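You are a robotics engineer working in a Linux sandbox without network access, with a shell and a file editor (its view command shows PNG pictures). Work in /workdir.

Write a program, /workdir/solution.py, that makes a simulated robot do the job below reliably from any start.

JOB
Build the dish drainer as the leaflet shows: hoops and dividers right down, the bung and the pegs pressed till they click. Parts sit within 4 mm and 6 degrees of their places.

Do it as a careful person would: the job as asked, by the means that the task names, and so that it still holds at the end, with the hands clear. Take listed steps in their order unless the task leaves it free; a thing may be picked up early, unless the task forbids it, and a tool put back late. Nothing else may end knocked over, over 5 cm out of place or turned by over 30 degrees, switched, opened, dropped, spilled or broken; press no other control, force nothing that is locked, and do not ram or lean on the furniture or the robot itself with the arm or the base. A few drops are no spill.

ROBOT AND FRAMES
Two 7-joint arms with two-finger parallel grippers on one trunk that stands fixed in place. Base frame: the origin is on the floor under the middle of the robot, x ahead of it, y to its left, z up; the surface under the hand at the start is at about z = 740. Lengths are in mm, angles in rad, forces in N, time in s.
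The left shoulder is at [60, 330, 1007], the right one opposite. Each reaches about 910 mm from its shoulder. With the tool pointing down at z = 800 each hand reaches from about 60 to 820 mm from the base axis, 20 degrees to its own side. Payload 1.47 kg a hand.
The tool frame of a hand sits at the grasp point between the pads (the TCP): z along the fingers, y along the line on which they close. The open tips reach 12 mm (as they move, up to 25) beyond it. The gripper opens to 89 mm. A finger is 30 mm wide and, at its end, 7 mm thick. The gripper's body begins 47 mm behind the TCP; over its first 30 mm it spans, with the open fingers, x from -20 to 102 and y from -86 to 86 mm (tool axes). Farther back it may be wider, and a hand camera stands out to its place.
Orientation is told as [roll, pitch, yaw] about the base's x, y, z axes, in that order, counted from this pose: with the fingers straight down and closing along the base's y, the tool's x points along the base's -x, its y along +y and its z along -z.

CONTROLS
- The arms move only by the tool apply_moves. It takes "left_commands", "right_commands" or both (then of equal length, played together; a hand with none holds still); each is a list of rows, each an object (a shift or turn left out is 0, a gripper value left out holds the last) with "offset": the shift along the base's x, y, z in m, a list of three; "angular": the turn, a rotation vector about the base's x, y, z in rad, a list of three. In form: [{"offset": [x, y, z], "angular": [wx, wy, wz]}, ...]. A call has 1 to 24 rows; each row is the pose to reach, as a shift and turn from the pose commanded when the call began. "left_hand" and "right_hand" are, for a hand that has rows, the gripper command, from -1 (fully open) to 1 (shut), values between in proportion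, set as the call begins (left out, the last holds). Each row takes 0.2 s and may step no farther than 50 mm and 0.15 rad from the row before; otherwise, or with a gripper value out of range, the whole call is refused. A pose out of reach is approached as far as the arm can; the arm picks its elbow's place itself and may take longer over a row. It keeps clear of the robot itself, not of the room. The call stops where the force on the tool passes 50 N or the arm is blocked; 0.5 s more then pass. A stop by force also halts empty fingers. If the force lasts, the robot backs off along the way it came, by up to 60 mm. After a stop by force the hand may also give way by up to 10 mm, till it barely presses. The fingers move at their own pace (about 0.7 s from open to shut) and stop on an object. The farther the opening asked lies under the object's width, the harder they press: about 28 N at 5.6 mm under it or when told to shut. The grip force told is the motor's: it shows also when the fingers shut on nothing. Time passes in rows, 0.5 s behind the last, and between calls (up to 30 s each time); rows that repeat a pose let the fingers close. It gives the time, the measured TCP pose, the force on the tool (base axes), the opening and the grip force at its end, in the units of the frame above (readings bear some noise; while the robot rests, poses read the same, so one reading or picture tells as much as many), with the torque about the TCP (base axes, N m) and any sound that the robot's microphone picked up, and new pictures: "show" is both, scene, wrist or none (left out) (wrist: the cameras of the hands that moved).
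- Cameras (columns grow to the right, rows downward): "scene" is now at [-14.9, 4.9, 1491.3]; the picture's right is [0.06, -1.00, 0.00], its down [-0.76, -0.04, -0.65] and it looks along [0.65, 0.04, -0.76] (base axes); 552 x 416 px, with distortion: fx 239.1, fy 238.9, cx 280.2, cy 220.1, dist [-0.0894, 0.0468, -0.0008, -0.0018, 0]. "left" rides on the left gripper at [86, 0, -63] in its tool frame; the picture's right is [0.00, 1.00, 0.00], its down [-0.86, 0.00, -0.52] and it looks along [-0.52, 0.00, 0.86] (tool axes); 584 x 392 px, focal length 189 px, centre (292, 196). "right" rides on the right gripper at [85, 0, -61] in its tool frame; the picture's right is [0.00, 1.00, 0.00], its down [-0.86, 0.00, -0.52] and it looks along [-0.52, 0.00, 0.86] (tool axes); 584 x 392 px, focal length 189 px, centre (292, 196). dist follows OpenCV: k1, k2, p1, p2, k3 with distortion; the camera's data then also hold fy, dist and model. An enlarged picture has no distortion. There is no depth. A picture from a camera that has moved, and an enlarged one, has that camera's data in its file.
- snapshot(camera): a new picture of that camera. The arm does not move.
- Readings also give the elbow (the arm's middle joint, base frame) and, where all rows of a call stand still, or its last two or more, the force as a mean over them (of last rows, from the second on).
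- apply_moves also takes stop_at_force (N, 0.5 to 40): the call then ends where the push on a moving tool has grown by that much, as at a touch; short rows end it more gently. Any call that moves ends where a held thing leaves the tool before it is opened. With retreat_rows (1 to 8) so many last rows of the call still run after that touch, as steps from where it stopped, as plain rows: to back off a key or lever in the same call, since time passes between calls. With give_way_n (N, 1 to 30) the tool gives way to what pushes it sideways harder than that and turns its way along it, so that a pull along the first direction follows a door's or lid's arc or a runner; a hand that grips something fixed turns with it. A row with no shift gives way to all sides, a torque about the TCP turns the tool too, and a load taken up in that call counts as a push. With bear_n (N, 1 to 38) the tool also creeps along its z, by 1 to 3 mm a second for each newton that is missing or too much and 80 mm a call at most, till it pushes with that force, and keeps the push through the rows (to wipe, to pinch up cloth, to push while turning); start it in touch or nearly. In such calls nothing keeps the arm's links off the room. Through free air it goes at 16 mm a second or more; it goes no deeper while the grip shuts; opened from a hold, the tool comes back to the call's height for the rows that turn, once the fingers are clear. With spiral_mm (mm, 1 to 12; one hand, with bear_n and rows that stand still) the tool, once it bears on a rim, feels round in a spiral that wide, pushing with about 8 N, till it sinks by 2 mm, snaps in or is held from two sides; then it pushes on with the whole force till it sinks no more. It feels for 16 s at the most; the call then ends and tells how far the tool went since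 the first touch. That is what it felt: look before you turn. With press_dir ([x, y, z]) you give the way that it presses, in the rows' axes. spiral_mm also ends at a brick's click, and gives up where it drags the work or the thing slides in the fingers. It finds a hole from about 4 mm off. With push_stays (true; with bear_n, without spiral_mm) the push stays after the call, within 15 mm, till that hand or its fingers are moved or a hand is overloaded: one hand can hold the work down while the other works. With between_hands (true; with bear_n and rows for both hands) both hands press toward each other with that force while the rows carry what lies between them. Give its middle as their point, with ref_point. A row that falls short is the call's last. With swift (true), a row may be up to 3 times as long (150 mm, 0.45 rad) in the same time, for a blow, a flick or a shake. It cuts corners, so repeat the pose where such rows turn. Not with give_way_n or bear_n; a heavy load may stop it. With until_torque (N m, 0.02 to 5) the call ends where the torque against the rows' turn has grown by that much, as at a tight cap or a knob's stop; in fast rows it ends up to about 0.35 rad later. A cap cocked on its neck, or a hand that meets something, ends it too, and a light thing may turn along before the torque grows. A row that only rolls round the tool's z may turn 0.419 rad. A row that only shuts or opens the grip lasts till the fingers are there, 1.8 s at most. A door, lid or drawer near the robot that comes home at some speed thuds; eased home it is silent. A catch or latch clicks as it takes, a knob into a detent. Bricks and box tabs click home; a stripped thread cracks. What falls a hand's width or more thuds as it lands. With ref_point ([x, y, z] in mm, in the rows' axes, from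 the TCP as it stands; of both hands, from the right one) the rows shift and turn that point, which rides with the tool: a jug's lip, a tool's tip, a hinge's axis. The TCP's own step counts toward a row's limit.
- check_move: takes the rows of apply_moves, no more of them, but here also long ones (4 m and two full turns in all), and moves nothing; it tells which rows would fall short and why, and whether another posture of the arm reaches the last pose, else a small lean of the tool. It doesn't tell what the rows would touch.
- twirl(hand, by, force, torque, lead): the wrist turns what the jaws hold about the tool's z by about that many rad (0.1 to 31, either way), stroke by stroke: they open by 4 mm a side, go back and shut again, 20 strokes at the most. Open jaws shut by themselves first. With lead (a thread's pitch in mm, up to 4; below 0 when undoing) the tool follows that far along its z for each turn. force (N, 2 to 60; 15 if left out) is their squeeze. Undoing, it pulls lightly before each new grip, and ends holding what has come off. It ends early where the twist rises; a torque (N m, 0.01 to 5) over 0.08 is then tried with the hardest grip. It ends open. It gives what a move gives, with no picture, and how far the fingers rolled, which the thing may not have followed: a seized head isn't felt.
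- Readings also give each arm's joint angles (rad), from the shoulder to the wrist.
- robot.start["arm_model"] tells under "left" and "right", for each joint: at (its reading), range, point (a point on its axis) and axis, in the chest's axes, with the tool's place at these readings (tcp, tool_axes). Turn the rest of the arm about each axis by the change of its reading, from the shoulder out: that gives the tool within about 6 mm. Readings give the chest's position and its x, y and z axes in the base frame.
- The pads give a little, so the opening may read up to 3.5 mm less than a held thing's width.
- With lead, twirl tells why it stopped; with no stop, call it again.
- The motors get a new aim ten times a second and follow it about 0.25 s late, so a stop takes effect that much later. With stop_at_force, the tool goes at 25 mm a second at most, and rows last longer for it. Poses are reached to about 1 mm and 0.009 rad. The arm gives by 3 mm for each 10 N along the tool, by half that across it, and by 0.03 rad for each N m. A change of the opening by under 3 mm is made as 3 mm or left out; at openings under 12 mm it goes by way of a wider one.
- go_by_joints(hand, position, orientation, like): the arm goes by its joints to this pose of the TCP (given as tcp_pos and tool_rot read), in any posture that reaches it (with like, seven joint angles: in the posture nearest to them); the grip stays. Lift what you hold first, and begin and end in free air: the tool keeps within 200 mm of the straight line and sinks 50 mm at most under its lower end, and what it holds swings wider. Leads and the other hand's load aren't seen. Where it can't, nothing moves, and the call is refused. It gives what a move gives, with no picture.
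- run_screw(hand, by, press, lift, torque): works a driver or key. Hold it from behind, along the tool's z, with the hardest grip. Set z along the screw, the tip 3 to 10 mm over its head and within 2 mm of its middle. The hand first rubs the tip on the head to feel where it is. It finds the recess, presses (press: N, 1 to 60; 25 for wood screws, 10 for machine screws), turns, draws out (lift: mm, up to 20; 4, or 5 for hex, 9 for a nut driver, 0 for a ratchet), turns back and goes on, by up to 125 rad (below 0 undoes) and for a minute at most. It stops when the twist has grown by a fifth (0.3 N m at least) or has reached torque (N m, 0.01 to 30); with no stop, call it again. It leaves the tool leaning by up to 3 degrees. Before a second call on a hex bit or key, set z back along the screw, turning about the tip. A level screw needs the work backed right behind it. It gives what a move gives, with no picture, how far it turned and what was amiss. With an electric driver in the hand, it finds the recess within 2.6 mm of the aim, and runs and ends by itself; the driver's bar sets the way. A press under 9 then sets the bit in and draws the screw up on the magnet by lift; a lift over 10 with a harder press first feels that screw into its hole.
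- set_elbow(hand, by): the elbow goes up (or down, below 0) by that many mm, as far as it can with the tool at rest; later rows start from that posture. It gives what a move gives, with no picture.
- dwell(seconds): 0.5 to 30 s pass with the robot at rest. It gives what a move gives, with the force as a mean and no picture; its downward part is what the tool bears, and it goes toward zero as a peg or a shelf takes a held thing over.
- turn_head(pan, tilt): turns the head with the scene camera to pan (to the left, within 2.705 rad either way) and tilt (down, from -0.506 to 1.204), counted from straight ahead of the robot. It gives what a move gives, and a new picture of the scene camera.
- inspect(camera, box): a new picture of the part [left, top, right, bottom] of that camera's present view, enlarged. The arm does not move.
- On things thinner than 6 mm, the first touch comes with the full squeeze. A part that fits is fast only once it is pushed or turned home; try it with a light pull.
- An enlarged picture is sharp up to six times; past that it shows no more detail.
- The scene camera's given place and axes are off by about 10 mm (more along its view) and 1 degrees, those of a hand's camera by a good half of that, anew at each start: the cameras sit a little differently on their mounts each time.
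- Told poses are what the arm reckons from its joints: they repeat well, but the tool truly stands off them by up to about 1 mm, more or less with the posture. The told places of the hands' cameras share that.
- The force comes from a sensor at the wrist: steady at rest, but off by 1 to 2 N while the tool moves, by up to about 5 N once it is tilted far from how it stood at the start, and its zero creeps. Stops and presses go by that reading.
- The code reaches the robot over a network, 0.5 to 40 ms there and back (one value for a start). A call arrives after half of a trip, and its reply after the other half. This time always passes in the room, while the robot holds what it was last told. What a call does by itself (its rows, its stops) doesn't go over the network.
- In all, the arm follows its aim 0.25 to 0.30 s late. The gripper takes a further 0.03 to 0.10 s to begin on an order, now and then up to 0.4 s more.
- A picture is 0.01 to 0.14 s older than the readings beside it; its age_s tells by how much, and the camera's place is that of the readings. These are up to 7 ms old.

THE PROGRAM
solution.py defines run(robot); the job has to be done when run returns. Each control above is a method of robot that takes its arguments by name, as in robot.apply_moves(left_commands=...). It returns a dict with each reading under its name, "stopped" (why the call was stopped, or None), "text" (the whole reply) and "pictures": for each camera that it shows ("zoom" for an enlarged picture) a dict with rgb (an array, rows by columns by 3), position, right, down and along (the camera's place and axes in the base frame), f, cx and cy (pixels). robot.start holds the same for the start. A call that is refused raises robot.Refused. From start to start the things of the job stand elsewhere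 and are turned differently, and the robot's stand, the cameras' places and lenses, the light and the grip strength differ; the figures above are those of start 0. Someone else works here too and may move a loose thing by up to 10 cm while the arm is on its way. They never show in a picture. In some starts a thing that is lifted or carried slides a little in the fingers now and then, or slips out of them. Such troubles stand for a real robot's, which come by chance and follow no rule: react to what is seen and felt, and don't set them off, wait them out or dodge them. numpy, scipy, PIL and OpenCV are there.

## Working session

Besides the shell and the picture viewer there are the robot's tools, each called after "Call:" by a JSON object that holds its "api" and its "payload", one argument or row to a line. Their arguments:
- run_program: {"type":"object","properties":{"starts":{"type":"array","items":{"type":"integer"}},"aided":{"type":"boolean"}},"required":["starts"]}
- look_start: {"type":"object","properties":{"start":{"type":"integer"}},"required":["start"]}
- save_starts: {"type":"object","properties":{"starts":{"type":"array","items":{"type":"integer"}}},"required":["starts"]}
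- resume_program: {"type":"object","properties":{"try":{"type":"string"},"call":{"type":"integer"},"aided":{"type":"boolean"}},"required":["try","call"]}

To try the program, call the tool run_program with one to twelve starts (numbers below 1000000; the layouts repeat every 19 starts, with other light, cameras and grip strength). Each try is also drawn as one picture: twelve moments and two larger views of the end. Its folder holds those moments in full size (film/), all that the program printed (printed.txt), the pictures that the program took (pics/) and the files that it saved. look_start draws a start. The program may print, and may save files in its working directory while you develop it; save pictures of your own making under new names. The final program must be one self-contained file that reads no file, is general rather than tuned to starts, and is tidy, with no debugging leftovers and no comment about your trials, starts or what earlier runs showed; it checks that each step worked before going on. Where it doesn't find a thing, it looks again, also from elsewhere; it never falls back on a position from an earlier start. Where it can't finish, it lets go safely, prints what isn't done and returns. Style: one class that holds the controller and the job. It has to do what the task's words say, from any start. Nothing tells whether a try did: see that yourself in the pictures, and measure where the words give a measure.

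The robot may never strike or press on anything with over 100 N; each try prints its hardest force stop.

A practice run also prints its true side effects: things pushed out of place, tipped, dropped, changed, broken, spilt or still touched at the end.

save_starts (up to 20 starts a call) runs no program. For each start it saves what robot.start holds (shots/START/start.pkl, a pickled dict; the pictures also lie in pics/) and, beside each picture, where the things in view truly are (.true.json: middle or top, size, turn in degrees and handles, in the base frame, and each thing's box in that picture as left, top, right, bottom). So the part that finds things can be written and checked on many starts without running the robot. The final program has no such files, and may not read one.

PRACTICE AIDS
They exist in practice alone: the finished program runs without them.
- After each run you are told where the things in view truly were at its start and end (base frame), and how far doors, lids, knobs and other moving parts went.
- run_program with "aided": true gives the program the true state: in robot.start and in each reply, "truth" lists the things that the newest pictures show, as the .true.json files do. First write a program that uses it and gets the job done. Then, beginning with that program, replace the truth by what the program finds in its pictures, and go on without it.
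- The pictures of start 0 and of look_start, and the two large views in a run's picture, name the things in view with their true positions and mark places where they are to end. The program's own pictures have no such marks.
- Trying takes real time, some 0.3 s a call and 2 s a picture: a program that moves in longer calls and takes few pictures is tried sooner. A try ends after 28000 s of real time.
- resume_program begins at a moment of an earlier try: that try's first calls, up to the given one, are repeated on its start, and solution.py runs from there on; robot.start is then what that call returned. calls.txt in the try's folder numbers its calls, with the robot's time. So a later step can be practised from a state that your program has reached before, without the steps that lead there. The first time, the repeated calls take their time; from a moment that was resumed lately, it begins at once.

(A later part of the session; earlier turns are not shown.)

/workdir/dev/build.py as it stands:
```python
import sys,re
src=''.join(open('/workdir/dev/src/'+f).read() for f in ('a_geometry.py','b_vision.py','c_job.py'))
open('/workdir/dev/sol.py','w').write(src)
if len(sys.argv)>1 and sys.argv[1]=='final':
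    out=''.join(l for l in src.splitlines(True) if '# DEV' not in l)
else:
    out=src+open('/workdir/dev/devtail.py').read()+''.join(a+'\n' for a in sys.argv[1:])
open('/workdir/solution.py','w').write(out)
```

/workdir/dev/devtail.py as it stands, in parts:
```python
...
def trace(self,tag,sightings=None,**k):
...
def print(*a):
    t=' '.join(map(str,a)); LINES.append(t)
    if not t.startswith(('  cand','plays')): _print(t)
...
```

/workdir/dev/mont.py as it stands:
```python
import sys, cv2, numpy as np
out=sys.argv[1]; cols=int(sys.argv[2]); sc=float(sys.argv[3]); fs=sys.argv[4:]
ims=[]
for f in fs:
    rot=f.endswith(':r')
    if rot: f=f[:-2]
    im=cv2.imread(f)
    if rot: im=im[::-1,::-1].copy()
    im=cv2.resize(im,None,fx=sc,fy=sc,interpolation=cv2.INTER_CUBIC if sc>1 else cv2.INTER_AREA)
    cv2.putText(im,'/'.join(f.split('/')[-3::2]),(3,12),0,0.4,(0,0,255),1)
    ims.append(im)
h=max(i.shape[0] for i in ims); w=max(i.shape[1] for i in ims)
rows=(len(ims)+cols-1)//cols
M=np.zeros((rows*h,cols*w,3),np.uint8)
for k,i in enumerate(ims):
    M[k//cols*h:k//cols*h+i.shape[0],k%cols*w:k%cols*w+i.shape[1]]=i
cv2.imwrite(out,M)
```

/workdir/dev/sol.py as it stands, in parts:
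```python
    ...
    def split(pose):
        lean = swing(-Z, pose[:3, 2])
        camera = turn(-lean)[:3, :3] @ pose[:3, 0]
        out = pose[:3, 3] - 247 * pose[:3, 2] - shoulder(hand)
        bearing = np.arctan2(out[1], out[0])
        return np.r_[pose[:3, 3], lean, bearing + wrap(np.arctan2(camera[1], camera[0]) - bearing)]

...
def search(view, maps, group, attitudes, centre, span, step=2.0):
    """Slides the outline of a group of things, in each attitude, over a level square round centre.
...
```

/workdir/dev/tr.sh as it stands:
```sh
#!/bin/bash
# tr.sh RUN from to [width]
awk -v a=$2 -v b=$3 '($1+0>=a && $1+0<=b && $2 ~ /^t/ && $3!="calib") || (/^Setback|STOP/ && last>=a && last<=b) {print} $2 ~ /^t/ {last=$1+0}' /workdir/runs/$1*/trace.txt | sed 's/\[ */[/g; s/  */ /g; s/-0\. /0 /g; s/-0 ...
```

View /tmp/m.jpg

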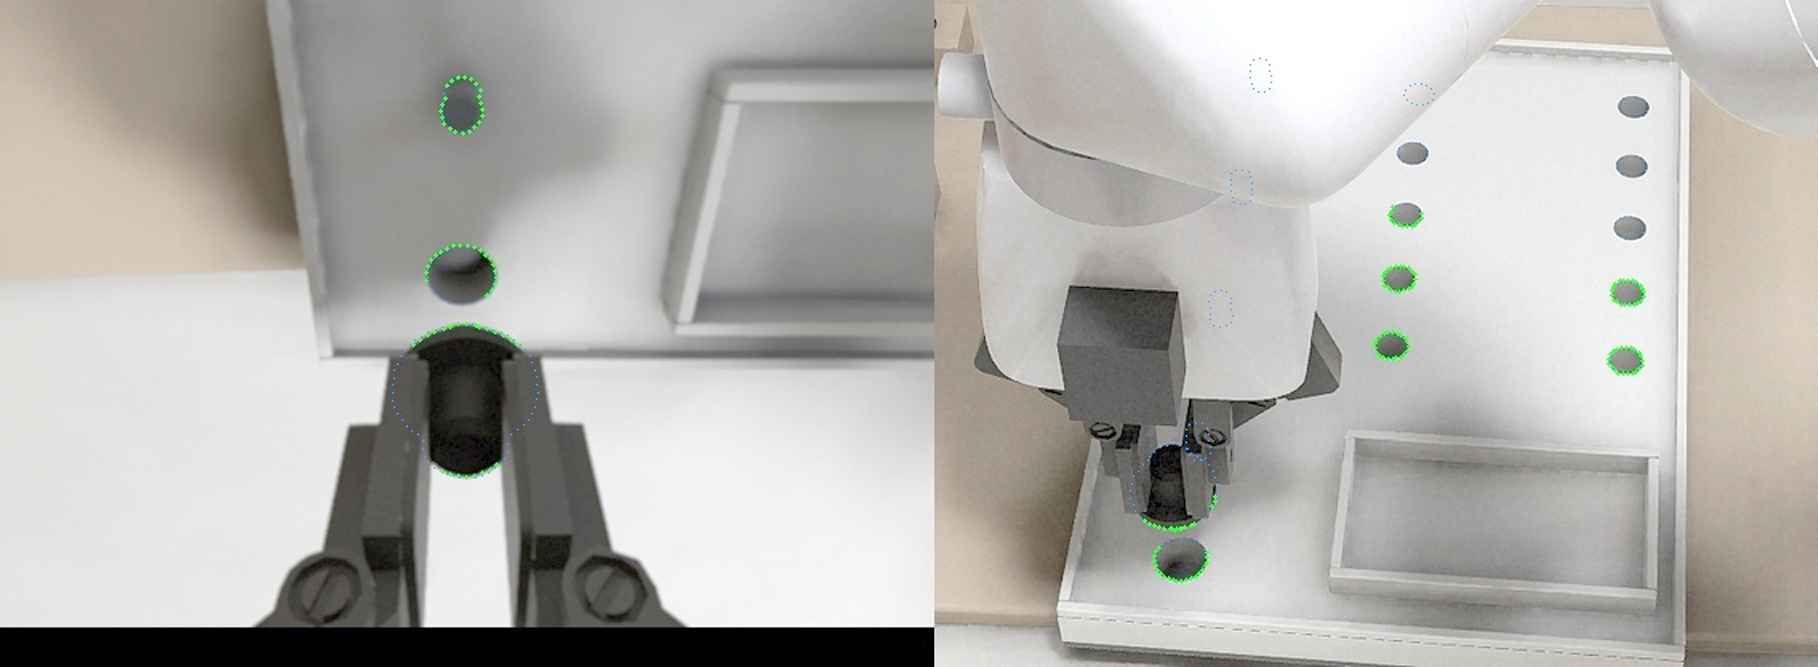

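```bash
cd /workdir/dev; cat > scan.py <<'E'
# scan.py PREFIX...: thin margins in the traces
import sys,glob,re
import numpy as np
for pre in sys.argv[1:]:
  for f in sorted(glob.glob(f'/workdir/runs/{pre}*/trace.txt')):
    out=[]; aims=0; Fmax=0; kind=None; clicks=[]; lastF=0
    for l in open(f):
        p=l.split()
        if l.startswith('Setback'): out.append(l.strip()[:70]); continue
        if len(p)<3 or not p[0].isdigit(): continue
        if p[2]=='plan':
            aims=0; kind=p[3]
            if '<lambda>' in l or 'lay_down' in l: out.append(f'{p[0]} {"handover" if "lambda" in l else "laydown"} {kind}'); aims=-1
        if p[2] in('look','aim','check'):
            m=re.findall(r'(\w):(\w+) (\d+)/(\d+)',l); k=m[0][1]; own=[(int(a),int(b)) for c,kk,a,b in m if kk==k]
            r=sum(a for a,b in own)/max(1,sum(b for a,b in own))
            if p[2]=='look': r=min(r,own[0][0]/max(1,own[0][1]))
            if r<0.7: out.append(f'{p[0]} {p[2]} {k} {own}')
            if p[2]=='aim':
                aims+=1
                if aims>1: out.append(f'{p[0]} re-aim {k}')
            if p[2]=='check':
                v=[np.array(x.split(),float) for x in re.findall(r'\[([^\]]*)\]',l)]
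                if abs(v[0]).max()>2.2 or abs(v[1]).max()>2.5: out.append(f'{p[0]} check {k} {v[0]} {v[1]}')
        if p[2]=='press' and 'miss' in l:
            F=float(re.search(r'F \[([^\]]*)\]',l).group(1).split()[2]); Fmax=max(Fmax,F)
            if 'snap' in l: clicks.append(round(max(F,lastF)))
            lastF=F
            if 'gap 0.0' in l and (not out or 'thumb' not in out[-1]): out.append(f'{p[0]} thumb {kind}')
    print(f.split('/')[-2],'Fmax',Fmax,'clicks',clicks); [print('    ',o) for o in out]
E
python3 scan.py 027
```

```text
027_start53 Fmax 24.2 clicks [24, 14, 23, 16, 20]
     193 check cad [ 0.8  4.6 -0.5] [ 1.9 -0.9  0.3]
027_start54 Fmax 45.7 clicks [27, 24, 24, 12, 17]
     52 re-aim bun
     61 re-aim bun
     Setback: the bung doesn't go into its place.
     76 re-aim bun
     84 re-aim bun
     92 re-aim bun
     108 check bun [(26, 50), (24, 24)]
     108 check bun [ 0.7 -0.7  5.8] [-0.4 -0.1  0. ]
     112 thumb bung
     126 check bun [(23, 51), (42, 52)]
     126 check bun [ 0.9 -2.6  6.7] [-2.1 -0.7  0. ]
     129 thumb bung
     143 check bun [(22, 51), (44, 52)]
     143 check bun [ 1.  -2.6  6.5] [-1.9 -0.9  0. ]
     146 thumb bung
     160 check bun [(21, 51), (41, 52)]
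     160 check bun [ 0.9 -2.6  6.4] [-1.7 -0.7  0. ]
     Setback: the bung doesn't go right down.
     178 handover bung
     Setback: the divider slipped.
027_start55 Fmax 28.7 clicks [29, 14, 25, 18, 11]
027_start56 Fmax 20.6 clicks [16, 11, 21, 17, 18]
     36 check bun [(9, 42), (13, 33)]
     36 check bun [-1.1 -0.4  9.8] [-0.5  2.7  0. ]
     Setback: the bung is not to be seen in its place.
     Setback: the divider slipped.
027_start70 Fmax 25.3 clicks [19, 18, 19, 13, 25]
027_start71 Fmax 30.5 clicks [30, 24, 20, 21, 16]
     Setback: the bung slipped.
     62 handover bung
     79 aim bun [(27, 48), (8, 13)]
     Setback: the left hand can't take the bung over.
     108 handover bung
     143 re-aim bun
     Setback: the divider slipped.
     Setback: the divider slipped.
```

```bash
cd /workdir/dev; bash tr.sh 027_start53 168 215 240; bash tr.sh 027_start71 125 165 200; python3 mont.py /tmp/m.jpg 1 1.3 ../runs/027_start53/v193_check.jpg; grep -h "check.*cad" ../runs/02[01237]*/trace.txt | sed 's/  */ /g' | cut -c1-150
```

```text
174 t234 look r:cad 224/230 s:cad 228/231 at [741.5 -307.1 791.3] d [-2.4 0.4 1.3] up [0. 0. 100.]
177 t239 grip p [741.4 -307. 826.4] F [0.2 -0.2 0.6] gap 55.2 g 27.8 
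182 t245 aim r:cad 132/153 r:bas 0/0 s:cad 115/138 s:bas 121/122 [0.5 -0.5 0.1][0 0 0.] [0.5 0.2 0.2] miss [0.2 0.1 -0.5] [0. 0.1 0. ]
183 t247 line miss [-0.9 -0.4 0 ] [0. 0. 0.]
184 t248 line miss [0.6 0.4 0 ] [0. 0. 0.]
186 t252 grope h 5.2 p [622.8 -100. 854.8] F [0.3 -0.2 -0.5] gap 55.2 g 27.8 
187 t253 down h -1.0 p [622.9 -99.7 848.6] F [0.3 0. 1. ] gap 55.2 g 28.4 
188 t255 press p [624.5 -99.1 848.3] F [-0.2 -0.7 10.8] gap 55.2 g 28.2 
189 t257 press p [622.5 -99.6 850. ] F [-1. 1. 2.1] gap 54.8 g 27.7 
189 t257 down h 0.4 p [622.5 -99.6 850. ] F [-1. 1. 2.1] gap 54.8 g 27.7 
193 t259 check r:cad 179/199 r:bas 14/14 s:cad 84/116 s:bas 122/122 miss [0.8 4.6 -0.5] [1.9 -0.9 0.3]
193 t259 plan divider right tilt 15 cost 38 q4 1.22 q7 -0.8
197 t268 look r:div 47/47 s:div 68/68 at [506.2 230.3 800.2] d [-0.4 -0.1 0 ] up [2. 0. 100.]
200 t271 grip p [507.3 225.8 858.2] F [0.8 -0.3 0.8] gap 4.0 g 25.9 
205 t278 aim r:div 31/38 r:bas 24/24 r:cad 165/177 s:div 93/96 s:bas 117/117 s:cad 104/128 [0.1 0.9 0 ][0 0 0] [-0.3 -0.5 1.1] [-0.2 -0.6 0 ][0 0. 0.2] miss [0.5 0 -1. ] [0.2 0.4 -0.4]
206 t280 line miss [0 -0.3 0 ] [0. 0. 0.]
207 t284 down h 0.2 p [641.4 -104.1 884.2] F [-1.1 -0.8 4.4] gap 4.0 g 25.5 
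208 t286 press p [642.2 -103.7 884.2] F [-0.5 -0.3 10.8] gap 4.0 g 26.3 
209 t288 press p [640.8 -104.4 884. ] F [0.1 0.3 1.5] gap 4.0 g 25.8 
209 t288 down h 0.0 p [640.8 -104.4 884. ] F [0.1 0.3 1.5] gap 4.0 g 25.8 
213 t291 check r:div 26/30 r:bas 0/0 s:div 32/32 s:bas 122/122 miss [-1.5 0 -0.8] [0.1 0.3 -0.1]
213 t291 plan divider left tilt 15 cost 38 q4 2.27 q7 -1.9
125 t224 aim l:bun 33/33 s:bun 18/19 [1.1 2.7 -0.5] miss [2.8 0. 1.9] [-2. 1.2 0.2]
128 t229 grip p [333.9 7.3 912.3] F [1.6 2. 3.8] gap 15.3 g 27.5 
136 t238 aim l:bun 18/18 l:bas 30/31 s:bun 18/18 s:bas 194/212 [0.2 0.3 0 ][0. 0 0] [0.2 -0.3 0.1] miss [2.4 -0.4 -2.7] [0.2 0.3 0. ]
137 t240 line miss [0.6 0.1 0 ] [0. 0. 0.]
138 t241 down h 9.5 p [505.8 -154.8 815.7] F [0.6 0.8 2.2] gap 16.0 g 27.9 
139 t243 press p [505.5 -154.9 813.5] F [-0.3 1.9 9.7] gap 16.0 g 28.3 
140 t245 press p [505.4 -154.8 814.1] F [2.1 -0.6 3.5] gap 16.0 g 28.1 
140 t245 down h 7.9 p [505.4 -154.8 814.1] F [2.1 -0.6 3.5] gap 16.0 g 28.1 
143 t247 aim l:bun 18/18 l:bas 29/32 s:bun 14/18 s:bas 172/195 [-0.2 -0.4 0 ][0. 0. 0] [0 0.1 0. ] miss [-0.4 0. 0.6] [0.1 -0.2 -0.1]
144 t248 line miss [-0.7 1. 0 ] [0. 0. 0.]
145 t249 line miss [0.3 -0.2 0 ] [0. 0. 0.]
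146 t250 down h 7.5 p [506. -154.4 814.3] F [0.5 0.5 2.5] gap 15.6 g 27.8 
146 t250 down h 7.5 p [506. -154.4 814.3] F [0.5 0.5 2.5] gap 15.6 g 27.8 
147 t251 press miss [0. 0. -2.5] [-0.1 -0.1 0. ] p [505.9 -154.3 814.3] F [1. 0.4 4.6] gap 15.6 g 27.5 
148 t252 press miss [0. 0. -5.] [-0.2 -0.1 -0.1] p [505.9 -154.4 813.6] F [-0.6 1.9 8.2] gap 15.6 g 27.8 
149 t252 press miss [0. 0. -7.5] [-0.4 -0.2 -0.1] p [505.9 -154.2 813.1] F [-1.8 3.1 11.3] gap 15.6 g 27.7 
150 t253 press miss [-0.6 0.6 -11.1] [-0.4 -0.1 0.1] p [506. -154.2 812.7] F [-3. 3.6 15.6] gap 15.6 g 28.0 
151 t254 press miss [-1.8 1.5 -14.7] [0.6 -0.3 0 ] p [505.8 -155.1 811.8] F [-0.9 3.2 17.3] gap 15.6 g 27.7 
152 t254 press miss [-2.6 3.3 -18.8] [-0.1 0.4 0.3] p [506.1 -154.5 811.4] F [-0.1 1.6 21. ] gap 15.6 g 28.1 
153 t255 press miss [-3.6 4.6 -23.1] [-0.2 0.1 -0.1] p [506.2 -154.5 810.6] F [-1.4 1.7 26.1] gap 15.6 g 27.6 
154 t256 press miss [-4.9 5.9 -27.2] [0 -0.3 -0.2] p [506. -154.6 810.3] F [-1.8 1.1 30.5] gap 15.6 g 27.9 
155 t257 press miss [-6.4 7.3 -31.4] [0.2 0 0.2] p [505.7 -154. 806.2] F [3.1 -3.1 27.5] gap 15.6 g 27.8 snap
156 t258 press miss [-0.3 0.4 -8.1] [0.2 -0.1 0.3] p [505.7 -154. 806.2] F [2.8 -1. 1.9] gap 15.6 g 28.1 
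160 t260 check l:bun 52/52 l:bas 0/0 s:bun 33/33 s:bas 168/186 miss [-0.3 0 0.6] [1. -0.3 0 ]
160 t260 plan hoop left tilt 8 cost 16 q4 1.63 q7 0.3
165 t268 look l:hoo 140/151 s:hoo 151/151 at [668.9 150.2 801.6] d [0.3 0.1 -0.1] up [0 0 100.]
202 t277 check r:cad 194/203 r:bas 0/0 s:cad 83/92 s:bas 9/9 miss [-0.1 -0.2 -0.5] [-0.2 -0.2 0. ]
191 t274 check r:cad 176/198 r:bas 0/0 s:cad 79/95 s:bas 73/73 miss [ 0.2 -0.5 -0.6] [-0. -0.3 -0.6]
199 t276 check r:cad 163/199 r:bas 0/0 s:cad 88/130 s:bas 71/71 miss [ 0.3 -0.4 -1.1] [-0.1 -0.3 0.2]
215 t303 check r:cad 193/207 r:bas 4/11 s:cad 92/119 s:bas 130/130 miss [-0.2 9.4 7.3] [ 6.1 -0.1 0.8]
241 t336 check r:cad 159/165 r:bas 19/19 s:cad 81/92 s:bas 129/130 miss [-1.3 1.1 -0.6] [0.1 0.7 0. ]
233 t345 check r:cad 190/200 r:bas 0/0 s:cad 80/114 s:bas 15/15 miss [-1.1 4.6 -0.6] [2.2 0.4 0.2]
189 t246 check r:cad 183/196 r:bas 9/9 s:cad 123/150 s:bas 114/114 miss [-0.3 0.4 -0.6] [-0.1 -0.1 0.1]
372 t484 check r:cad 182/198 r:bas 7/7 s:cad 78/89 s:bas 128/128 miss [-0.6 -0.2 -0.7] [-0.3 0.6 -0.1]
445 t682 check r:cad 187/200 r:bas 5/6 s:cad 142/176 s:bas 126/127 miss [-0.3 1.2 -0.3] [0.1 0. 0.1]
412 t644 check r:cad 183/203 r:bas 0/0 s:cad 95/113 s:bas 63/63 miss [-0.1 -0.5 -0.6] [-0.1 0.1 0.8]
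406 t640 check r:cad 183/201 r:bas 6/6 s:cad 137/175 s:bas 128/128 miss [ 0.2 -0.6 -0.8] [ 0. 0.1 -0.7]
1253 t2258 check l:cad 175/199 l:bas 6/6 s:cad 98/131 s:bas 147/147 miss [-0.6 -0.3 -0.9] [ 0.2 0.4 -0.1]
193 t259 check r:cad 179/199 r:bas 14/14 s:cad 84/116 s:bas 122/122 miss [ 0.8 4.6 -0.5] [ 1.9 -0.9 0.3]
356 t513 check r:cad 174/197 r:bas 0/0 s:cad 140/155 s:bas 47/47 miss [ 1.1 0.5 -0.1] [-0. -0. 0.]
193 t264 check r:cad 180/198 r:bas 12/12 s:cad 90/116 s:bas 119/119 miss [ 0.2 0.6 -0.4] [-0.3 -0.5 0. ]
289 t453 check r:cad 193/200 r:bas 0/0 s:cad 121/132 s:bas 48/48 miss [ 1.7 1. -0.5] [-0.7 0.5 -0.1]
188 t257 check r:cad 183/199 r:bas 4/4 s:cad 102/128 s:bas 116/116 miss [ 0.2 0.1 -0.7] [-0. -0.2 0.6]
293 t430 check r:cad 188/205 r:bas 9/9 s:cad 124/152 s:bas 115/115 miss [ 0.3 1. -0.3] [-0. -0.1 -0.1]
```

View /tmp/m.jpg

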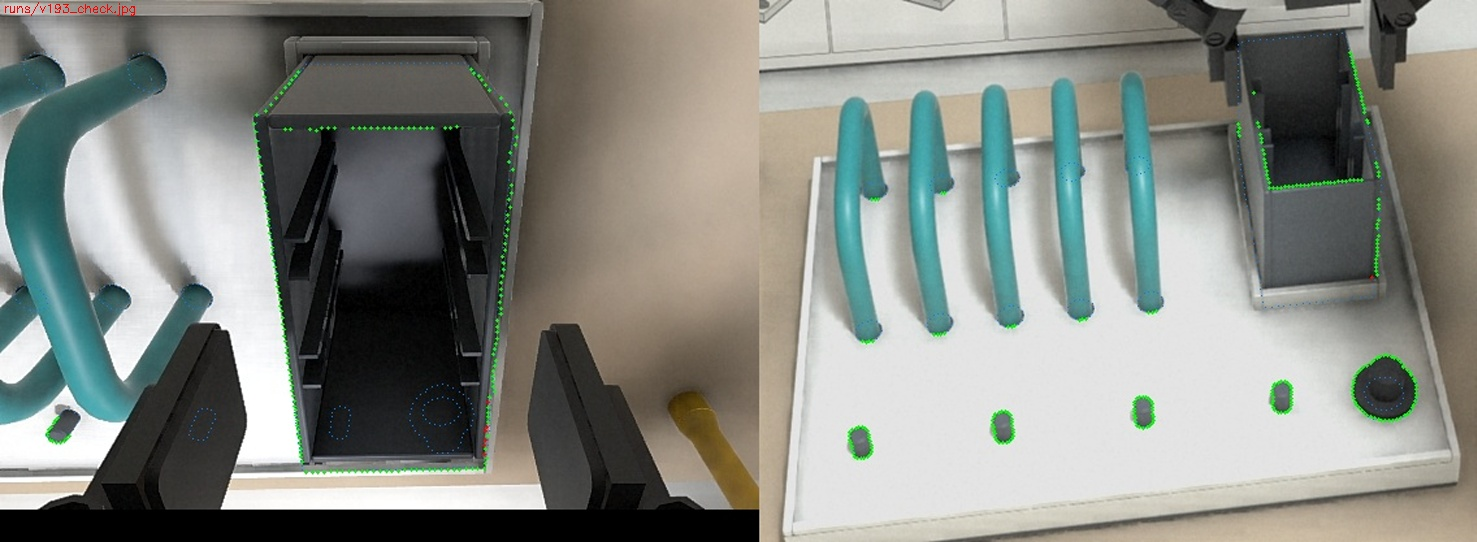

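```bash
cd /workdir/dev; python3 build.py
```

```text
(no output)
```

Call:
{"api": "run_program", "payload": {
  "starts": [57,58,59,60,61,62,63,64,65,66,67,68]
}}

```text
start 57: the program ran to its end; ended at 500 s after 351 calls; force stops 0; side effects: none; picture: runs/031_start57/film.png
truly, at the start (base frame, mm): drainer base middle [588.0, 60.0, 769.0], turned -170.0 degrees; plate hoop middle [680.0, 308.0, 802.0], turned -90.0 degrees; plate hoop middle [679.0, 351.0, 802.0], turned -90.0 degrees; plate hoop middle [679.0, 394.0, 802.0], turned -90.0 degrees; plate hoop middle [679.0, 437.0, 802.0], turned -90.0 degrees; plate hoop middle [679.0, 480.0, 802.0], turned -90.0 degrees; flatware caddy middle [592.0, -233.0, 792.0], turned 26.0 degrees; caddy divider middle [524.0, 332.0, 800.0], turned -90.0 degrees; caddy divider middle [524.0, 412.0, 800.0], turned -90.0 degrees; glass peg middle [511.0, -98.0, 803.0], turned -90.0 degrees; glass peg middle [511.0, -156.0, 803.0], turned -90.0 degrees; glass peg middle [512.0, -214.0, 803.0], turned -90.0 degrees; glass peg middle [512.0, -272.0, 803.0], turned -90.0 degrees; drain bung middle [704.0, -247.0, 767.0], turned 45.0 degrees; beige kit board middle [610.0, 103.0, 758.0], turned -90.0 degrees
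truly, at the end (base frame, mm): drainer base middle [588.0, 59.0, 769.0], turned -170.0 degrees; plate hoop middle [711.0, 38.0, 808.0], turned -170.0 degrees; plate hoop middle [678.0, 32.0, 808.0], turned -170.0 degrees; plate hoop middle [644.0, 26.0, 808.0], turned -170.0 degrees; plate hoop middle [611.0, 20.0, 808.0], turned -170.0 degrees; plate hoop middle [577.0, 14.0, 808.0], turned -170.0 degrees; flatware caddy middle [496.0, 0.0, 814.0], turned 10.0 degrees; caddy divider middle [499.0, -17.0, 826.0], turned -170.0 degrees; caddy divider middle [493.0, 17.0, 826.0], turned -170.0 degrees; glass peg middle [692.0, 148.0, 826.0], turned -61.0 degrees; glass peg middle [628.0, 137.0, 826.0], turned -8.0 degrees; glass peg middle [565.0, 125.0, 826.0], turned -21.0 degrees; glass peg middle [500.0, 113.0, 826.0], turned -50.0 degrees; drain bung middle [456.0, 106.0, 779.0], turned 69.0 degrees
The drainer is built.
calls 351 real 814 cpu 47

start 58: the program ran to its end; ended at 609 s after 433 calls; force stops 0; side effects: none; picture: runs/031_start58/film.png
truly, at the start (base frame, mm): drainer base middle [679.0, 78.0, 769.0], turned -89.0 degrees; plate hoop middle [757.0, 284.0, 802.0], turned -89.0 degrees; plate hoop middle [756.0, 327.0, 802.0], turned -89.0 degrees; plate hoop middle [756.0, 370.0, 802.0], turned -89.0 degrees; plate hoop middle [755.0, 413.0, 802.0], turned -89.0 degrees; plate hoop middle [755.0, 456.0, 802.0], turned -89.0 degrees; flatware caddy middle [829.0, -231.0, 792.0], turned 49.0 degrees; caddy divider middle [601.0, 307.0, 800.0], turned -89.0 degrees; caddy divider middle [601.0, 387.0, 800.0], turned -89.0 degrees; glass peg middle [591.0, -123.0, 803.0], turned -89.0 degrees; glass peg middle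 [591.0, -181.0, 803.0], turned -89.0 degrees; glass peg middle [592.0, -239.0, 803.0], turned -89.0 degrees; glass peg middle [593.0, -297.0, 803.0], turned -89.0 degrees; drain bung middle [695.0, -236.0, 767.0], turned 96.0 degrees; cocoa mix pack middle [435.0, -845.0, 758.0], turned 0.0 degrees; hand soap pack middle [555.0, -825.0, 755.0], turned 0.0 degrees
truly, at the end (base frame, mm): drainer base middle [679.0, 78.0, 769.0], turned -89.0 degrees; plate hoop middle [721.0, 60.0, 808.0], turned -89.0 degrees; plate hoop middle [720.0, 95.0, 808.0], turned -89.0 degrees; plate hoop middle [720.0, 129.0, 808.0], turned -89.0 degrees; plate hoop middle [719.0, 163.0, 808.0], turned -90.0 degrees; plate hoop middle [719.0, 197.0, 808.0], turned -89.0 degrees; flatware caddy middle [721.0, -22.0, 814.0], turned 91.0 degrees; caddy divider middle [738.0, -21.0, 826.0], turned -89.0 degrees; caddy divider middle [704.0, -22.0, 826.0], turned -89.0 degrees; glass peg middle [607.0, 195.0, 826.0], turned -58.0 degrees; glass peg middle [608.0, 131.0, 826.0], turned -122.0 degrees; glass peg middle [609.0, 67.0, 826.0], turned -73.0 degrees; glass peg middle [609.0, 3.0, 826.0], turned -56.0 degrees; drain bung middle [610.0, -45.0, 779.0], turned 123.0 degrees
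  STOP 113 stopped in row 6 (left hand): the held thing left the tool; the commanded pose is now the measured one
Setback: the hoop slipped.
  STOP 208 stopped in row 5 (right hand): the held thing left the tool; the commanded pose is now the measured one
Setback: the caddy slipped.
Setback: the caddy doesn't sit in its place.
The drainer is built.
calls 433 real 922 cpu 58

start 59: the program ran to its end; ended at 517 s after 375 calls; force stops 0; side effects: none; picture: runs/031_start59/film.png
truly, at the start (base frame, mm): drainer base middle [624.0, 38.0, 769.0], turned 91.0 degrees; plate hoop middle [676.0, 260.0, 802.0], turned -91.0 degrees; plate hoop middle [677.0, 303.0, 802.0], turned -91.0 degrees; plate hoop middle [678.0, 346.0, 802.0], turned -91.0 degrees; plate hoop middle [679.0, 389.0, 802.0], turned -91.0 degrees; plate hoop middle [680.0, 432.0, 802.0], turned -91.0 degrees; flatware caddy middle [740.0, -246.0, 792.0], turned -119.0 degrees; caddy divider middle [522.0, 288.0, 800.0], turned -91.0 degrees; caddy divider middle [524.0, 368.0, 800.0], turned -91.0 degrees; glass peg middle [498.0, -141.0, 803.0], turned -91.0 degrees; glass peg middle [497.0, -199.0, 803.0], turned -91.0 degrees; glass peg middle [495.0, -257.0, 803.0], turned -91.0 degrees; glass peg middle [494.0, -315.0, 803.0], turned -91.0 degrees; drain bung middle [608.0, -333.0, 767.0], turned -137.0 degrees; beige kit board middle [602.0, 56.0, 758.0], turned -91.0 degrees
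truly, at the end (base frame, mm): drainer base middle [624.0, 38.0, 769.0], turned 91.0 degrees; plate hoop middle [584.0, -81.0, 808.0], turned -89.0 degrees; plate hoop middle [583.0, -47.0, 808.0], turned -88.0 degrees; plate hoop middle [582.0, -13.0, 808.0], turned -88.0 degrees; plate hoop middle [582.0, 21.0, 808.0], turned -89.0 degrees; plate hoop middle [581.0, 55.0, 808.0], turned -89.0 degrees; flatware caddy middle [579.0, 136.0, 814.0], turned -89.0 degrees; caddy divider middle [596.0, 137.0, 826.0], turned -89.0 degrees; caddy divider middle [561.0, 136.0, 826.0], turned -89.0 degrees; glass peg middle [692.0, 114.0, 826.0], turned -61.0 degrees; glass peg middle [693.0, 50.0, 826.0], turned -57.0 degrees; glass peg middle [695.0, -15.0, 826.0], turned -134.0 degrees; glass peg middle [696.0, -79.0, 826.0], turned -76.0 degrees; drain bung middle [691.0, 161.0, 779.0], turned -114.0 degrees
Setback: the bung is not where it was.
The drainer is built.
calls 375 real 831 cpu 49

start 60: the program ran to its end; ended at 1013 s after 571 calls; force stops 0; side effects: none; picture: runs/031_start60/film.png
truly, at the start (base frame, mm): drainer base middle [571.0, 39.0, 769.0], turned -86.0 degrees; plate hoop middle [637.0, 249.0, 802.0], turned -86.0 degrees; plate hoop middle [634.0, 292.0, 802.0], turned -86.0 degrees; plate hoop middle [631.0, 335.0, 802.0], turned -86.0 degrees; plate hoop middle [628.0, 378.0, 802.0], turned -86.0 degrees; plate hoop middle [625.0, 421.0, 802.0], turned -86.0 degrees; flatware caddy middle [749.0, -248.0, 792.0], turned 14.0 degrees; caddy divider middle [481.0, 264.0, 800.0], turned -86.0 degrees; caddy divider middle [475.0, 343.0, 800.0], turned -86.0 degrees; glass peg middle [495.0, -166.0, 803.0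], turned -86.0 degrees; glass peg middle [499.0, -224.0, 803.0], turned -86.0 degrees; glass peg middle [503.0, -282.0, 803.0], turned -86.0 degrees; glass peg middle [507.0, -340.0, 803.0], turned -86.0 degrees; drain bung middle [668.0, -356.0, 767.0], turned 169.0 degrees; beige kit board middle [581.0, 40.0, 758.0], turned -86.0 degrees
truly, at the end (base frame, mm): drainer base middle [571.0, 39.0, 769.0], turned -86.0 degrees; plate hoop middle [614.0, 24.0, 808.0], turned -86.0 degrees; plate hoop middle [612.0, 59.0, 808.0], turned -86.0 degrees; plate hoop middle [607.0, 125.0, 808.0], turned -86.0 degrees; plate hoop middle [605.0, 160.0, 808.0], turned -86.0 degrees; plate hoop middle [609.0, 92.0, 808.0], turned -86.0 degrees; flatware caddy middle [621.0, -58.0, 814.0], turned 94.0 degrees; caddy divider middle [639.0, -57.0, 826.0], turned -86.0 degrees; caddy divider middle [603.0, -59.0, 826.0], turned -86.0 degrees; glass peg middle [493.0, 152.0, 826.0], turned -53.0 degrees; glass peg middle [498.0, 88.0, 826.0], turned -67.0 degrees; glass peg middle [502.0, 24.0, 826.0], turned -70.0 degrees; glass peg middle [506.0, -39.0, 826.0], turned -56.0 degrees; drain bung middle [510.0, -87.0, 779.0], turned -94.0 degrees
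Setback: the fingers can't take the hoop this way.
Setback: the fingers can't take the hoop this way.
Setback: no hand could take a hoop as it lay.
Setback: the fingers can't take the hoop this way.
Setback: the fingers can't take the hoop this way.
Setback: no hand could take a hoop as it lay.
Setback: the fingers can't take the hoop this way.
Setback: the hoop is not where it was.
The drainer is built.
calls 571 real 1447 cpu 296

start 61: the program ran to its end; ended at 480 s after 362 calls; force stops 0; side effects: none; picture: runs/031_start61/film.png
truly, at the start (base frame, mm): drainer base middle [577.0, 16.0, 769.0], turned -91.0 degrees; plate hoop middle [659.0, 220.0, 802.0], turned -91.0 degrees; plate hoop middle [659.0, 263.0, 802.0], turned -91.0 degrees; plate hoop middle [660.0, 306.0, 802.0], turned -91.0 degrees; plate hoop middle [660.0, 349.0, 802.0], turned -91.0 degrees; plate hoop middle [661.0, 392.0, 802.0], turned -91.0 degrees; flatware caddy middle [714.0, -330.0, 792.0], turned 95.0 degrees; caddy divider middle [504.0, 247.0, 800.0], turned -91.0 degrees; caddy divider middle [505.0, 327.0, 800.0], turned -91.0 degrees; glass peg middle [485.0, -183.0, 803.0], turned -91.0 degrees; glass peg middle [484.0, -241.0, 803.0], turned -91.0 degrees; glass peg middle [484.0, -299.0, 803.0], turned -91.0 degrees; glass peg middle [483.0, -357.0, 803.0], turned -91.0 degrees; drain bung middle [584.0, -394.0, 767.0], turned 77.0 degrees; beige kit board middle [587.0, 16.0, 758.0], turned -91.0 degrees
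truly, at the end (base frame, mm): drainer base middle [577.0, 16.0, 769.0], turned -91.0 degrees; plate hoop middle [618.0, -2.0, 808.0], turned -91.0 degrees; plate hoop middle [619.0, 32.0, 808.0], turned -90.0 degrees; plate hoop middle [619.0, 66.0, 808.0], turned -91.0 degrees; plate hoop middle [619.0, 100.0, 808.0], turned -91.0 degrees; plate hoop middle [620.0, 134.0, 808.0], turned -91.0 degrees; flatware caddy middle [618.0, -84.0, 814.0], turned 89.0 degrees; caddy divider middle [636.0, -85.0, 826.0], turned -91.0 degrees; caddy divider middle [601.0, -83.0, 826.0], turned -91.0 degrees; glass peg middle [508.0, 135.0, 826.0], turned -63.0 degrees; glass peg middle [508.0, 71.0, 826.0], turned -74.0 degrees; glass peg middle [507.0, 7.0, 826.0], turned -76.0 degrees; glass peg middle [506.0, -57.0, 827.0], turned -62.0 degrees; drain bung middle [506.0, -105.0, 779.0], turned 88.0 degrees
Setback: the caddy is not where it was.
The drainer is built.
calls 362 real 775 cpu 47

start 62: the program ran to its end; ended at 463 s after 345 calls; force stops 0; side effects: none; picture: runs/031_start62/film.png
truly, at the start (base frame, mm): drainer base middle [628.0, 53.0, 769.0], turned 81.0 degrees; plate hoop middle [659.0, 248.0, 802.0], turned -90.0 degrees; plate hoop middle [659.0, 291.0, 802.0], turned -90.0 degrees; plate hoop middle [659.0, 334.0, 802.0], turned -90.0 degrees; plate hoop middle [659.0, 377.0, 802.0], turned -90.0 degrees; plate hoop middle [659.0, 420.0, 802.0], turned -90.0 degrees; flatware caddy middle [696.0, -190.0, 792.0], turned -63.0 degrees; caddy divider middle [504.0, 273.0, 800.0], turned -90.0 degrees; caddy divider middle [504.0, 353.0, 800.0], turned -90.0 degrees; glass peg middle [487.0, -156.0, 803.0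], turned -90.0 degrees; glass peg middle [487.0, -214.0, 803.0], turned -90.0 degrees; glass peg middle [487.0, -272.0, 803.0], turned -90.0 degrees; glass peg middle [487.0, -330.0, 803.0], turned -90.0 degrees; drain bung middle [594.0, -293.0, 767.0], turned -66.0 degrees; beige kit board middle [588.0, 43.0, 758.0], turned -90.0 degrees
truly, at the end (base frame, mm): drainer base middle [628.0, 53.0, 769.0], turned 81.0 degrees; plate hoop middle [569.0, -57.0, 808.0], turned -99.0 degrees; plate hoop middle [574.0, -23.0, 808.0], turned -99.0 degrees; plate hoop middle [578.0, 10.0, 808.0], turned -99.0 degrees; plate hoop middle [584.0, 44.0, 808.0], turned -99.0 degrees; plate hoop middle [589.0, 78.0, 808.0], turned -99.0 degrees; flatware caddy middle [601.0, 158.0, 814.0], turned -98.0 degrees; caddy divider middle [618.0, 156.0, 826.0], turned -98.0 degrees; caddy divider middle [583.0, 160.0, 826.0], turned -98.0 degrees; glass peg middle [708.0, 116.0, 826.0], turned -53.0 degrees; glass peg middle [699.0, 53.0, 826.0], turned -71.0 degrees; glass peg middle [689.0, -11.0, 826.0], turned -142.0 degrees; glass peg middle [679.0, -74.0, 826.0], turned -71.0 degrees; drain bung middle [716.0, 163.0, 779.0], turned -100.0 degrees
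The drainer is built.
calls 345 real 766 cpu 47

start 63: the program ran to its end; ended at 524 s after 378 calls; force stops 0; side effects: none; picture: runs/031_start63/film.png
truly, at the start (base frame, mm): drainer base middle [650.0, 105.0, 769.0], turned -90.0 degrees; plate hoop middle [730.0, 310.0, 802.0], turned -90.0 degrees; plate hoop middle [730.0, 353.0, 802.0], turned -90.0 degrees; plate hoop middle [730.0, 396.0, 802.0], turned -90.0 degrees; plate hoop middle [730.0, 439.0, 802.0], turned -90.0 degrees; plate hoop middle [730.0, 482.0, 802.0], turned -90.0 degrees; flatware caddy middle [715.0, -338.0, 789.0], turned -28.0 degrees; caddy divider middle [575.0, 335.0, 800.0], turned -90.0 degrees; caddy divider middle [575.0, 415.0, 800.0], turned -90.0 degrees; glass peg middle [560.0, -95.0, 803.0], turned -90.0 degrees; glass peg middle [560.0, -153.0, 803.0], turned -90.0 degrees; glass peg middle [560.0, -211.0, 803.0], turned -90.0 degrees; glass peg middle [560.0, -269.0, 803.0], turned -90.0 degrees; drain bung middle [685.0, -212.0, 767.0], turned 50.0 degrees
truly, at the end (base frame, mm): drainer base middle [650.0, 105.0, 769.0], turned -90.0 degrees; plate hoop middle [692.0, 88.0, 808.0], turned -90.0 degrees; plate hoop middle [691.0, 122.0, 808.0], turned -90.0 degrees; plate hoop middle [692.0, 156.0, 808.0], turned -90.0 degrees; plate hoop middle [692.0, 190.0, 808.0], turned -90.0 degrees; plate hoop middle [691.0, 224.0, 808.0], turned -90.0 degrees; flatware caddy middle [692.0, 5.0, 814.0], turned 90.0 degrees; caddy divider middle [709.0, 5.0, 826.0], turned -90.0 degrees; caddy divider middle [674.0, 6.0, 826.0], turned -90.0 degrees; glass peg middle [580.0, 223.0, 826.0], turned -61.0 degrees; glass peg middle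 [580.0, 159.0, 826.0], turned -72.0 degrees; glass peg middle [580.0, 95.0, 826.0], turned -79.0 degrees; glass peg middle [580.0, 31.0, 826.0], turned -61.0 degrees; drain bung middle [580.0, -17.0, 779.0], turned 80.0 degrees
Setback: the bung is not where it was.
The drainer is built.
calls 378 real 813 cpu 49

start 64: the program ran to its end; ended at 493 s after 356 calls; force stops 0; side effects: none; picture: runs/031_start64/film.png
truly, at the start (base frame, mm): drainer base middle [673.0, -9.0, 769.0], turned -92.0 degrees; plate hoop middle [760.0, 192.0, 802.0], turned -92.0 degrees; plate hoop middle [762.0, 235.0, 802.0], turned -92.0 degrees; plate hoop middle [763.0, 278.0, 802.0], turned -92.0 degrees; plate hoop middle [765.0, 321.0, 802.0], turned -92.0 degrees; plate hoop middle [767.0, 364.0, 802.0], turned -92.0 degrees; flatware caddy middle [676.0, -274.0, 792.0], turned 97.0 degrees; caddy divider middle [606.0, 223.0, 800.0], turned -92.0 degrees; caddy divider middle [609.0, 303.0, 800.0], turned -92.0 degrees; glass peg middle [575.0, -206.0, 803.0], turned -92.0 degrees; glass peg middle [573.0, -264.0, 803.0], turned -92.0 degrees; glass peg middle [571.0, -322.0, 803.0], turned -92.0 degrees; glass peg middle [569.0, -380.0, 803.0], turned -92.0 degrees; drain bung middle [741.0, -344.0, 767.0], turned -79.0 degrees
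truly, at the end (base frame, mm): drainer base middle [673.0, -9.0, 769.0], turned -92.0 degrees; plate hoop middle [714.0, -29.0, 808.0], turned -92.0 degrees; plate hoop middle [715.0, 5.0, 808.0], turned -92.0 degrees; plate hoop middle [716.0, 39.0, 808.0], turned -92.0 degrees; plate hoop middle [718.0, 73.0, 808.0], turned -92.0 degrees; plate hoop middle [719.0, 107.0, 808.0], turned -92.0 degrees; flatware caddy middle [710.0, -111.0, 814.0], turned 88.0 degrees; caddy divider middle [727.0, -111.0, 826.0], turned -92.0 degrees; caddy divider middle [692.0, -110.0, 826.0], turned -92.0 degrees; glass peg middle [607.0, 111.0, 826.0], turned -110.0 degrees; glass peg middle [605.0, 47.0, 826.0], turned -65.0 degrees; glass peg middle [602.0, -17.0, 826.0], turned -65.0 degrees; glass peg middle [600.0, -81.0, 827.0], turned -65.0 degrees; drain bung middle [598.0, -129.0, 779.0], turned 71.0 degrees
  STOP 89 stopped in row 8 (left hand): it sank and bears again, or is held from two sides; the commanded pose is now the measured one
The drainer is built.
calls 356 real 819 cpu 46

start 65: the program ran to its end; ended at 542 s after 380 calls; force stops 0; side effects: none; picture: runs/031_start65/film.png
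truly, at the start (base frame, mm): drainer base middle [631.0, -46.0, 769.0], turned 93.0 degrees; plate hoop middle [671.0, 176.0, 802.0], turned -91.0 degrees; plate hoop middle [672.0, 219.0, 802.0], turned -91.0 degrees; plate hoop middle [673.0, 262.0, 802.0], turned -91.0 degrees; plate hoop middle [673.0, 305.0, 802.0], turned -91.0 degrees; plate hoop middle [674.0, 348.0, 802.0], turned -91.0 degrees; flatware caddy middle [635.0, -474.0, 788.0], turned 36.0 degrees; caddy divider middle [517.0, 204.0, 800.0], turned -91.0 degrees; caddy divider middle [518.0, 284.0, 800.0], turned -91.0 degrees; glass peg middle [494.0, -226.0, 803.0], turned -91.0 degrees; glass peg middle [493.0, -284.0, 803.0], turned -91.0 degrees; glass peg middle [492.0, -342.0, 803.0], turned -91.0 degrees; glass peg middle [491.0, -400.0, 803.0], turned -91.0 degrees; drain bung middle [614.0, -337.0, 767.0], turned 70.0 degrees; beige kit board middle [598.0, -28.0, 758.0], turned -91.0 degrees
truly, at the end (base frame, mm): drainer base middle [632.0, -46.0, 769.0], turned 93.0 degrees; plate hoop middle [596.0, -166.0, 808.0], turned -86.0 degrees; plate hoop middle [595.0, -132.0, 808.0], turned -86.0 degrees; plate hoop middle [593.0, -98.0, 808.0], turned -87.0 degrees; plate hoop middle [590.0, -64.0, 808.0], turned -87.0 degrees; plate hoop middle [588.0, -31.0, 808.0], turned -86.0 degrees; flatware caddy middle [584.0, 50.0, 814.0], turned 93.0 degrees; caddy divider middle [601.0, 51.0, 826.0], turned -87.0 degrees; caddy divider middle [567.0, 49.0, 826.0], turned -87.0 degrees; glass peg middle [697.0, 32.0, 826.0], turned -56.0 degrees; glass peg middle [701.0, -32.0, 826.0], turned -137.0 degrees; glass peg middle [704.0, -96.0, 826.0], turned -73.0 degrees; glass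 peg middle [708.0, -160.0, 826.0], turned -73.0 degrees; drain bung middle [695.0, 79.0, 779.0], turned 111.0 degrees
The drainer is built.
calls 380 real 866 cpu 47

start 66: the program ran to its end; ended at 455 s after 347 calls; force stops 0; side effects: none; picture: runs/031_start66/film.png
truly, at the start (base frame, mm): drainer base middle [575.0, 49.0, 769.0], turned -91.0 degrees; plate hoop middle [658.0, 252.0, 802.0], turned -91.0 degrees; plate hoop middle [659.0, 295.0, 802.0], turned -91.0 degrees; plate hoop middle [660.0, 338.0, 802.0], turned -91.0 degrees; plate hoop middle [660.0, 381.0, 802.0], turned -91.0 degrees; plate hoop middle [661.0, 424.0, 802.0], turned -91.0 degrees; flatware caddy middle [582.0, -215.0, 792.0], turned -40.0 degrees; caddy divider middle [504.0, 280.0, 800.0], turned -91.0 degrees; caddy divider middle [505.0, 360.0, 800.0], turned -91.0 degrees; glass peg middle [481.0, -150.0, 803.0], turned -91.0 degrees; glass peg middle [480.0, -208.0, 803.0], turned -91.0 degrees; glass peg middle [479.0, -266.0, 803.0], turned -91.0 degrees; glass peg middle [478.0, -324.0, 803.0], turned -91.0 degrees; drain bung middle [623.0, -343.0, 767.0], turned -39.0 degrees; beige kit board middle [585.0, 49.0, 758.0], turned -91.0 degrees
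truly, at the end (base frame, mm): drainer base middle [575.0, 49.0, 769.0], turned -91.0 degrees; plate hoop middle [616.0, 31.0, 808.0], turned -91.0 degrees; plate hoop middle [617.0, 64.0, 808.0], turned -91.0 degrees; plate hoop middle [617.0, 98.0, 808.0], turned -91.0 degrees; plate hoop middle [617.0, 132.0, 808.0], turned -91.0 degrees; plate hoop middle [618.0, 166.0, 808.0], turned -91.0 degrees; flatware caddy middle [616.0, -52.0, 814.0], turned -91.0 degrees; caddy divider middle [633.0, -54.0, 826.0], turned -91.0 degrees; caddy divider middle [598.0, -52.0, 826.0], turned -92.0 degrees; glass peg middle [507.0, 168.0, 826.0], turned -65.0 degrees; glass peg middle [505.0, 104.0, 826.0], turned -60.0 degrees; glass peg middle [504.0, 40.0, 826.0], turned -63.0 degrees; glass peg middle [503.0, -24.0, 826.0], turned -65.0 degrees; drain bung middle [503.0, -72.0, 780.0], turned -17.0 degrees
The drainer is built.
calls 347 real 755 cpu 43

start 67: the program ran to its end; ended at 454 s after 348 calls; force stops 0; side effects: none; picture: runs/031_start67/film.png
truly, at the start (base frame, mm): drainer base middle [588.0, 105.0, 769.0], turned -90.0 degrees; plate hoop middle [668.0, 310.0, 802.0], turned -90.0 degrees; plate hoop middle [668.0, 353.0, 802.0], turned -90.0 degrees; plate hoop middle [667.0, 396.0, 802.0], turned -90.0 degrees; plate hoop middle [667.0, 439.0, 802.0], turned -90.0 degrees; plate hoop middle [667.0, 482.0, 802.0], turned -90.0 degrees; flatware caddy middle [705.0, -145.0, 792.0], turned 104.0 degrees; caddy divider middle [513.0, 335.0, 800.0], turned -90.0 degrees; caddy divider middle [512.0, 415.0, 800.0], turned -90.0 degrees; glass peg middle [499.0, -95.0, 803.0], turned -90.0 degrees; glass peg middle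 [499.0, -153.0, 803.0], turned -90.0 degrees; glass peg middle [500.0, -211.0, 803.0], turned -90.0 degrees; glass peg middle [500.0, -269.0, 803.0], turned -90.0 degrees; drain bung middle [659.0, -289.0, 767.0], turned -177.0 degrees; beige kit board middle [598.0, 105.0, 758.0], turned -90.0 degrees; dish drainer leaflet middle [895.0, 119.0, 873.0], turned -91.0 degrees
truly, at the end (base frame, mm): drainer base middle [588.0, 105.0, 769.0], turned -89.0 degrees; plate hoop middle [630.0, 88.0, 808.0], turned -90.0 degrees; plate hoop middle [630.0, 122.0, 808.0], turned -90.0 degrees; plate hoop middle [630.0, 155.0, 808.0], turned -89.0 degrees; plate hoop middle [629.0, 190.0, 808.0], turned -90.0 degrees; plate hoop middle [629.0, 224.0, 808.0], turned -89.0 degrees; flatware caddy middle [631.0, 5.0, 814.0], turned 91.0 degrees; caddy divider middle [649.0, 5.0, 826.0], turned -89.0 degrees; caddy divider middle [613.0, 5.0, 826.0], turned -89.0 degrees; glass peg middle [517.0, 222.0, 826.0], turned -70.0 degrees; glass peg middle [518.0, 158.0, 826.0], turned -75.0 degrees; glass peg middle [518.0, 94.0, 826.0], turned -75.0 degrees; glass peg middle [519.0, 30.0, 826.0], turned -61.0 degrees; drain bung middle [519.0, -18.0, 779.0], turned -139.0 degrees
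The drainer is built.
calls 348 real 747 cpu 45

start 68: the program ran to its end; ended at 468 s after 348 calls; force stops 0; side effects: none; picture: runs/031_start68/film.png
truly, at the start (base frame, mm): drainer base middle [650.0, 155.0, 769.0], turned -90.0 degrees; plate hoop middle [730.0, 360.0, 802.0], turned -90.0 degrees; plate hoop middle [730.0, 403.0, 802.0], turned -90.0 degrees; plate hoop middle [730.0, 446.0, 802.0], turned -90.0 degrees; plate hoop middle [730.0, 489.0, 802.0], turned -90.0 degrees; plate hoop middle [730.0, 532.0, 802.0], turned -90.0 degrees; flatware caddy middle [703.0, -93.0, 792.0], turned -43.0 degrees; caddy divider middle [575.0, 385.0, 800.0], turned -90.0 degrees; caddy divider middle [575.0, 465.0, 800.0], turned -90.0 degrees; glass peg middle [560.0, -45.0, 803.0], turned -90.0 degrees; glass peg middle [560.0, -103.0, 803.0], turned -90.0 degrees; glass peg middle [560.0, -161.0, 803.0], turned -90.0 degrees; glass peg middle [560.0, -219.0, 803.0], turned -90.0 degrees; drain bung middle [627.0, -204.0, 767.0], turned 84.0 degrees; beige kit board middle [660.0, 155.0, 758.0], turned -90.0 degrees
truly, at the end (base frame, mm): drainer base middle [650.0, 155.0, 769.0], turned -90.0 degrees; plate hoop middle [691.0, 137.0, 808.0], turned -90.0 degrees; plate hoop middle [691.0, 171.0, 808.0], turned -90.0 degrees; plate hoop middle [691.0, 205.0, 808.0], turned -90.0 degrees; plate hoop middle [691.0, 239.0, 808.0], turned -90.0 degrees; plate hoop middle [691.0, 273.0, 808.0], turned -90.0 degrees; flatware caddy middle [692.0, 54.0, 814.0], turned -89.0 degrees; caddy divider middle [709.0, 54.0, 826.0], turned -89.0 degrees; caddy divider middle [675.0, 54.0, 826.0], turned -89.0 degrees; glass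 peg middle [579.0, 273.0, 826.0], turned -62.0 degrees; glass peg middle [579.0, 208.0, 826.0], turned -72.0 degrees; glass peg middle [579.0, 145.0, 826.0], turned -92.0 degrees; glass peg middle [579.0, 80.0, 826.0], turned -62.0 degrees; drain bung middle [580.0, 32.0, 779.0], turned 123.0 degrees
The drainer is built.
calls 348 real 775 cpu 45
```

```bash
cd /workdir/dev; python3 scan.py 031
```

```text
031_start57 Fmax 19.9 clicks [15, 17, 14, 20, 20]
     349 check peg [ 0.2 -0.1  0.8] [-1.5 -3.2  0. ]
031_start58 Fmax 27.3 clicks [27, 24, 12, 24, 13]
     Setback: the hoop slipped.
     202 look cad [(137, 208), (145, 160)]
     Setback: the caddy slipped.
     250 check cad [-0.3 -5.9  6.3] [-7.3  0.3  0.1]
     Setback: the caddy doesn't sit in its place.
031_start59 Fmax 23.4 clicks [22, 16, 16, 18, 23]
     36 look bun [(0, 51), (7, 51)]
     Setback: the bung is not where it was.
     197 look cad [(192, 229), (119, 234)]
031_start60 Fmax 21.1 clicks [21, 17, 20, 20, 21]
     123 handover hoop
     Setback: the fingers can't take the hoop this way.
     151 handover hoop
     Setback: the fingers can't take the hoop this way.
     Setback: no hand could take a hoop as it lay.
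     196 handover hoop
     Setback: the fingers can't take the hoop this way.
     225 handover hoop
     Setback: the fingers can't take the hoop this way.
     Setback: no hand could take a hoop as it lay.
     269 handover hoop
     Setback: the fingers can't take the hoop this way.
     298 handover hoop
     345 look hoo [(33, 146), (46, 147)]
     Setback: the hoop is not where it was.
031_start61 Fmax 29.5 clicks [30, 14, 21, 14, 13]
     170 look cad [(32, 229), (22, 236)]
     Setback: the caddy is not where it was.
     211 check cad [ 0.6  4.9 -0.4] [ 2.3 -0.5 -1.1]
031_start62 Fmax 22.0 clicks [22, 11, 14, 13, 14]
031_start63 Fmax 28.6 clicks [21, 17, 21, 14, 29]
     36 look bun [(0, 52), (8, 43)]
     Setback: the bung is not where it was.
     216 check cad [ 0.2 -5.9 -0.9] [-2.7 -0.2  0.5]
031_start64 Fmax 23.5 clicks [22, 24, 19, 14, 12]
     86 re-aim hoo
     246 check div [(40, 66), (6, 6)]
     246 check div [2.4 0.2 0.5] [-0.1 -0.3 -0.3]
031_start65 Fmax 24.0 clicks [16, 14, 24, 19, 14]
     213 re-aim cad
031_start66 Fmax 23.2 clicks [16, 23, 17, 14, 21]
031_start67 Fmax 20.5 clicks [17, 18, 20, 20, 11]
031_start68 Fmax 27.6 clicks [28, 22, 15, 12, 17]
```

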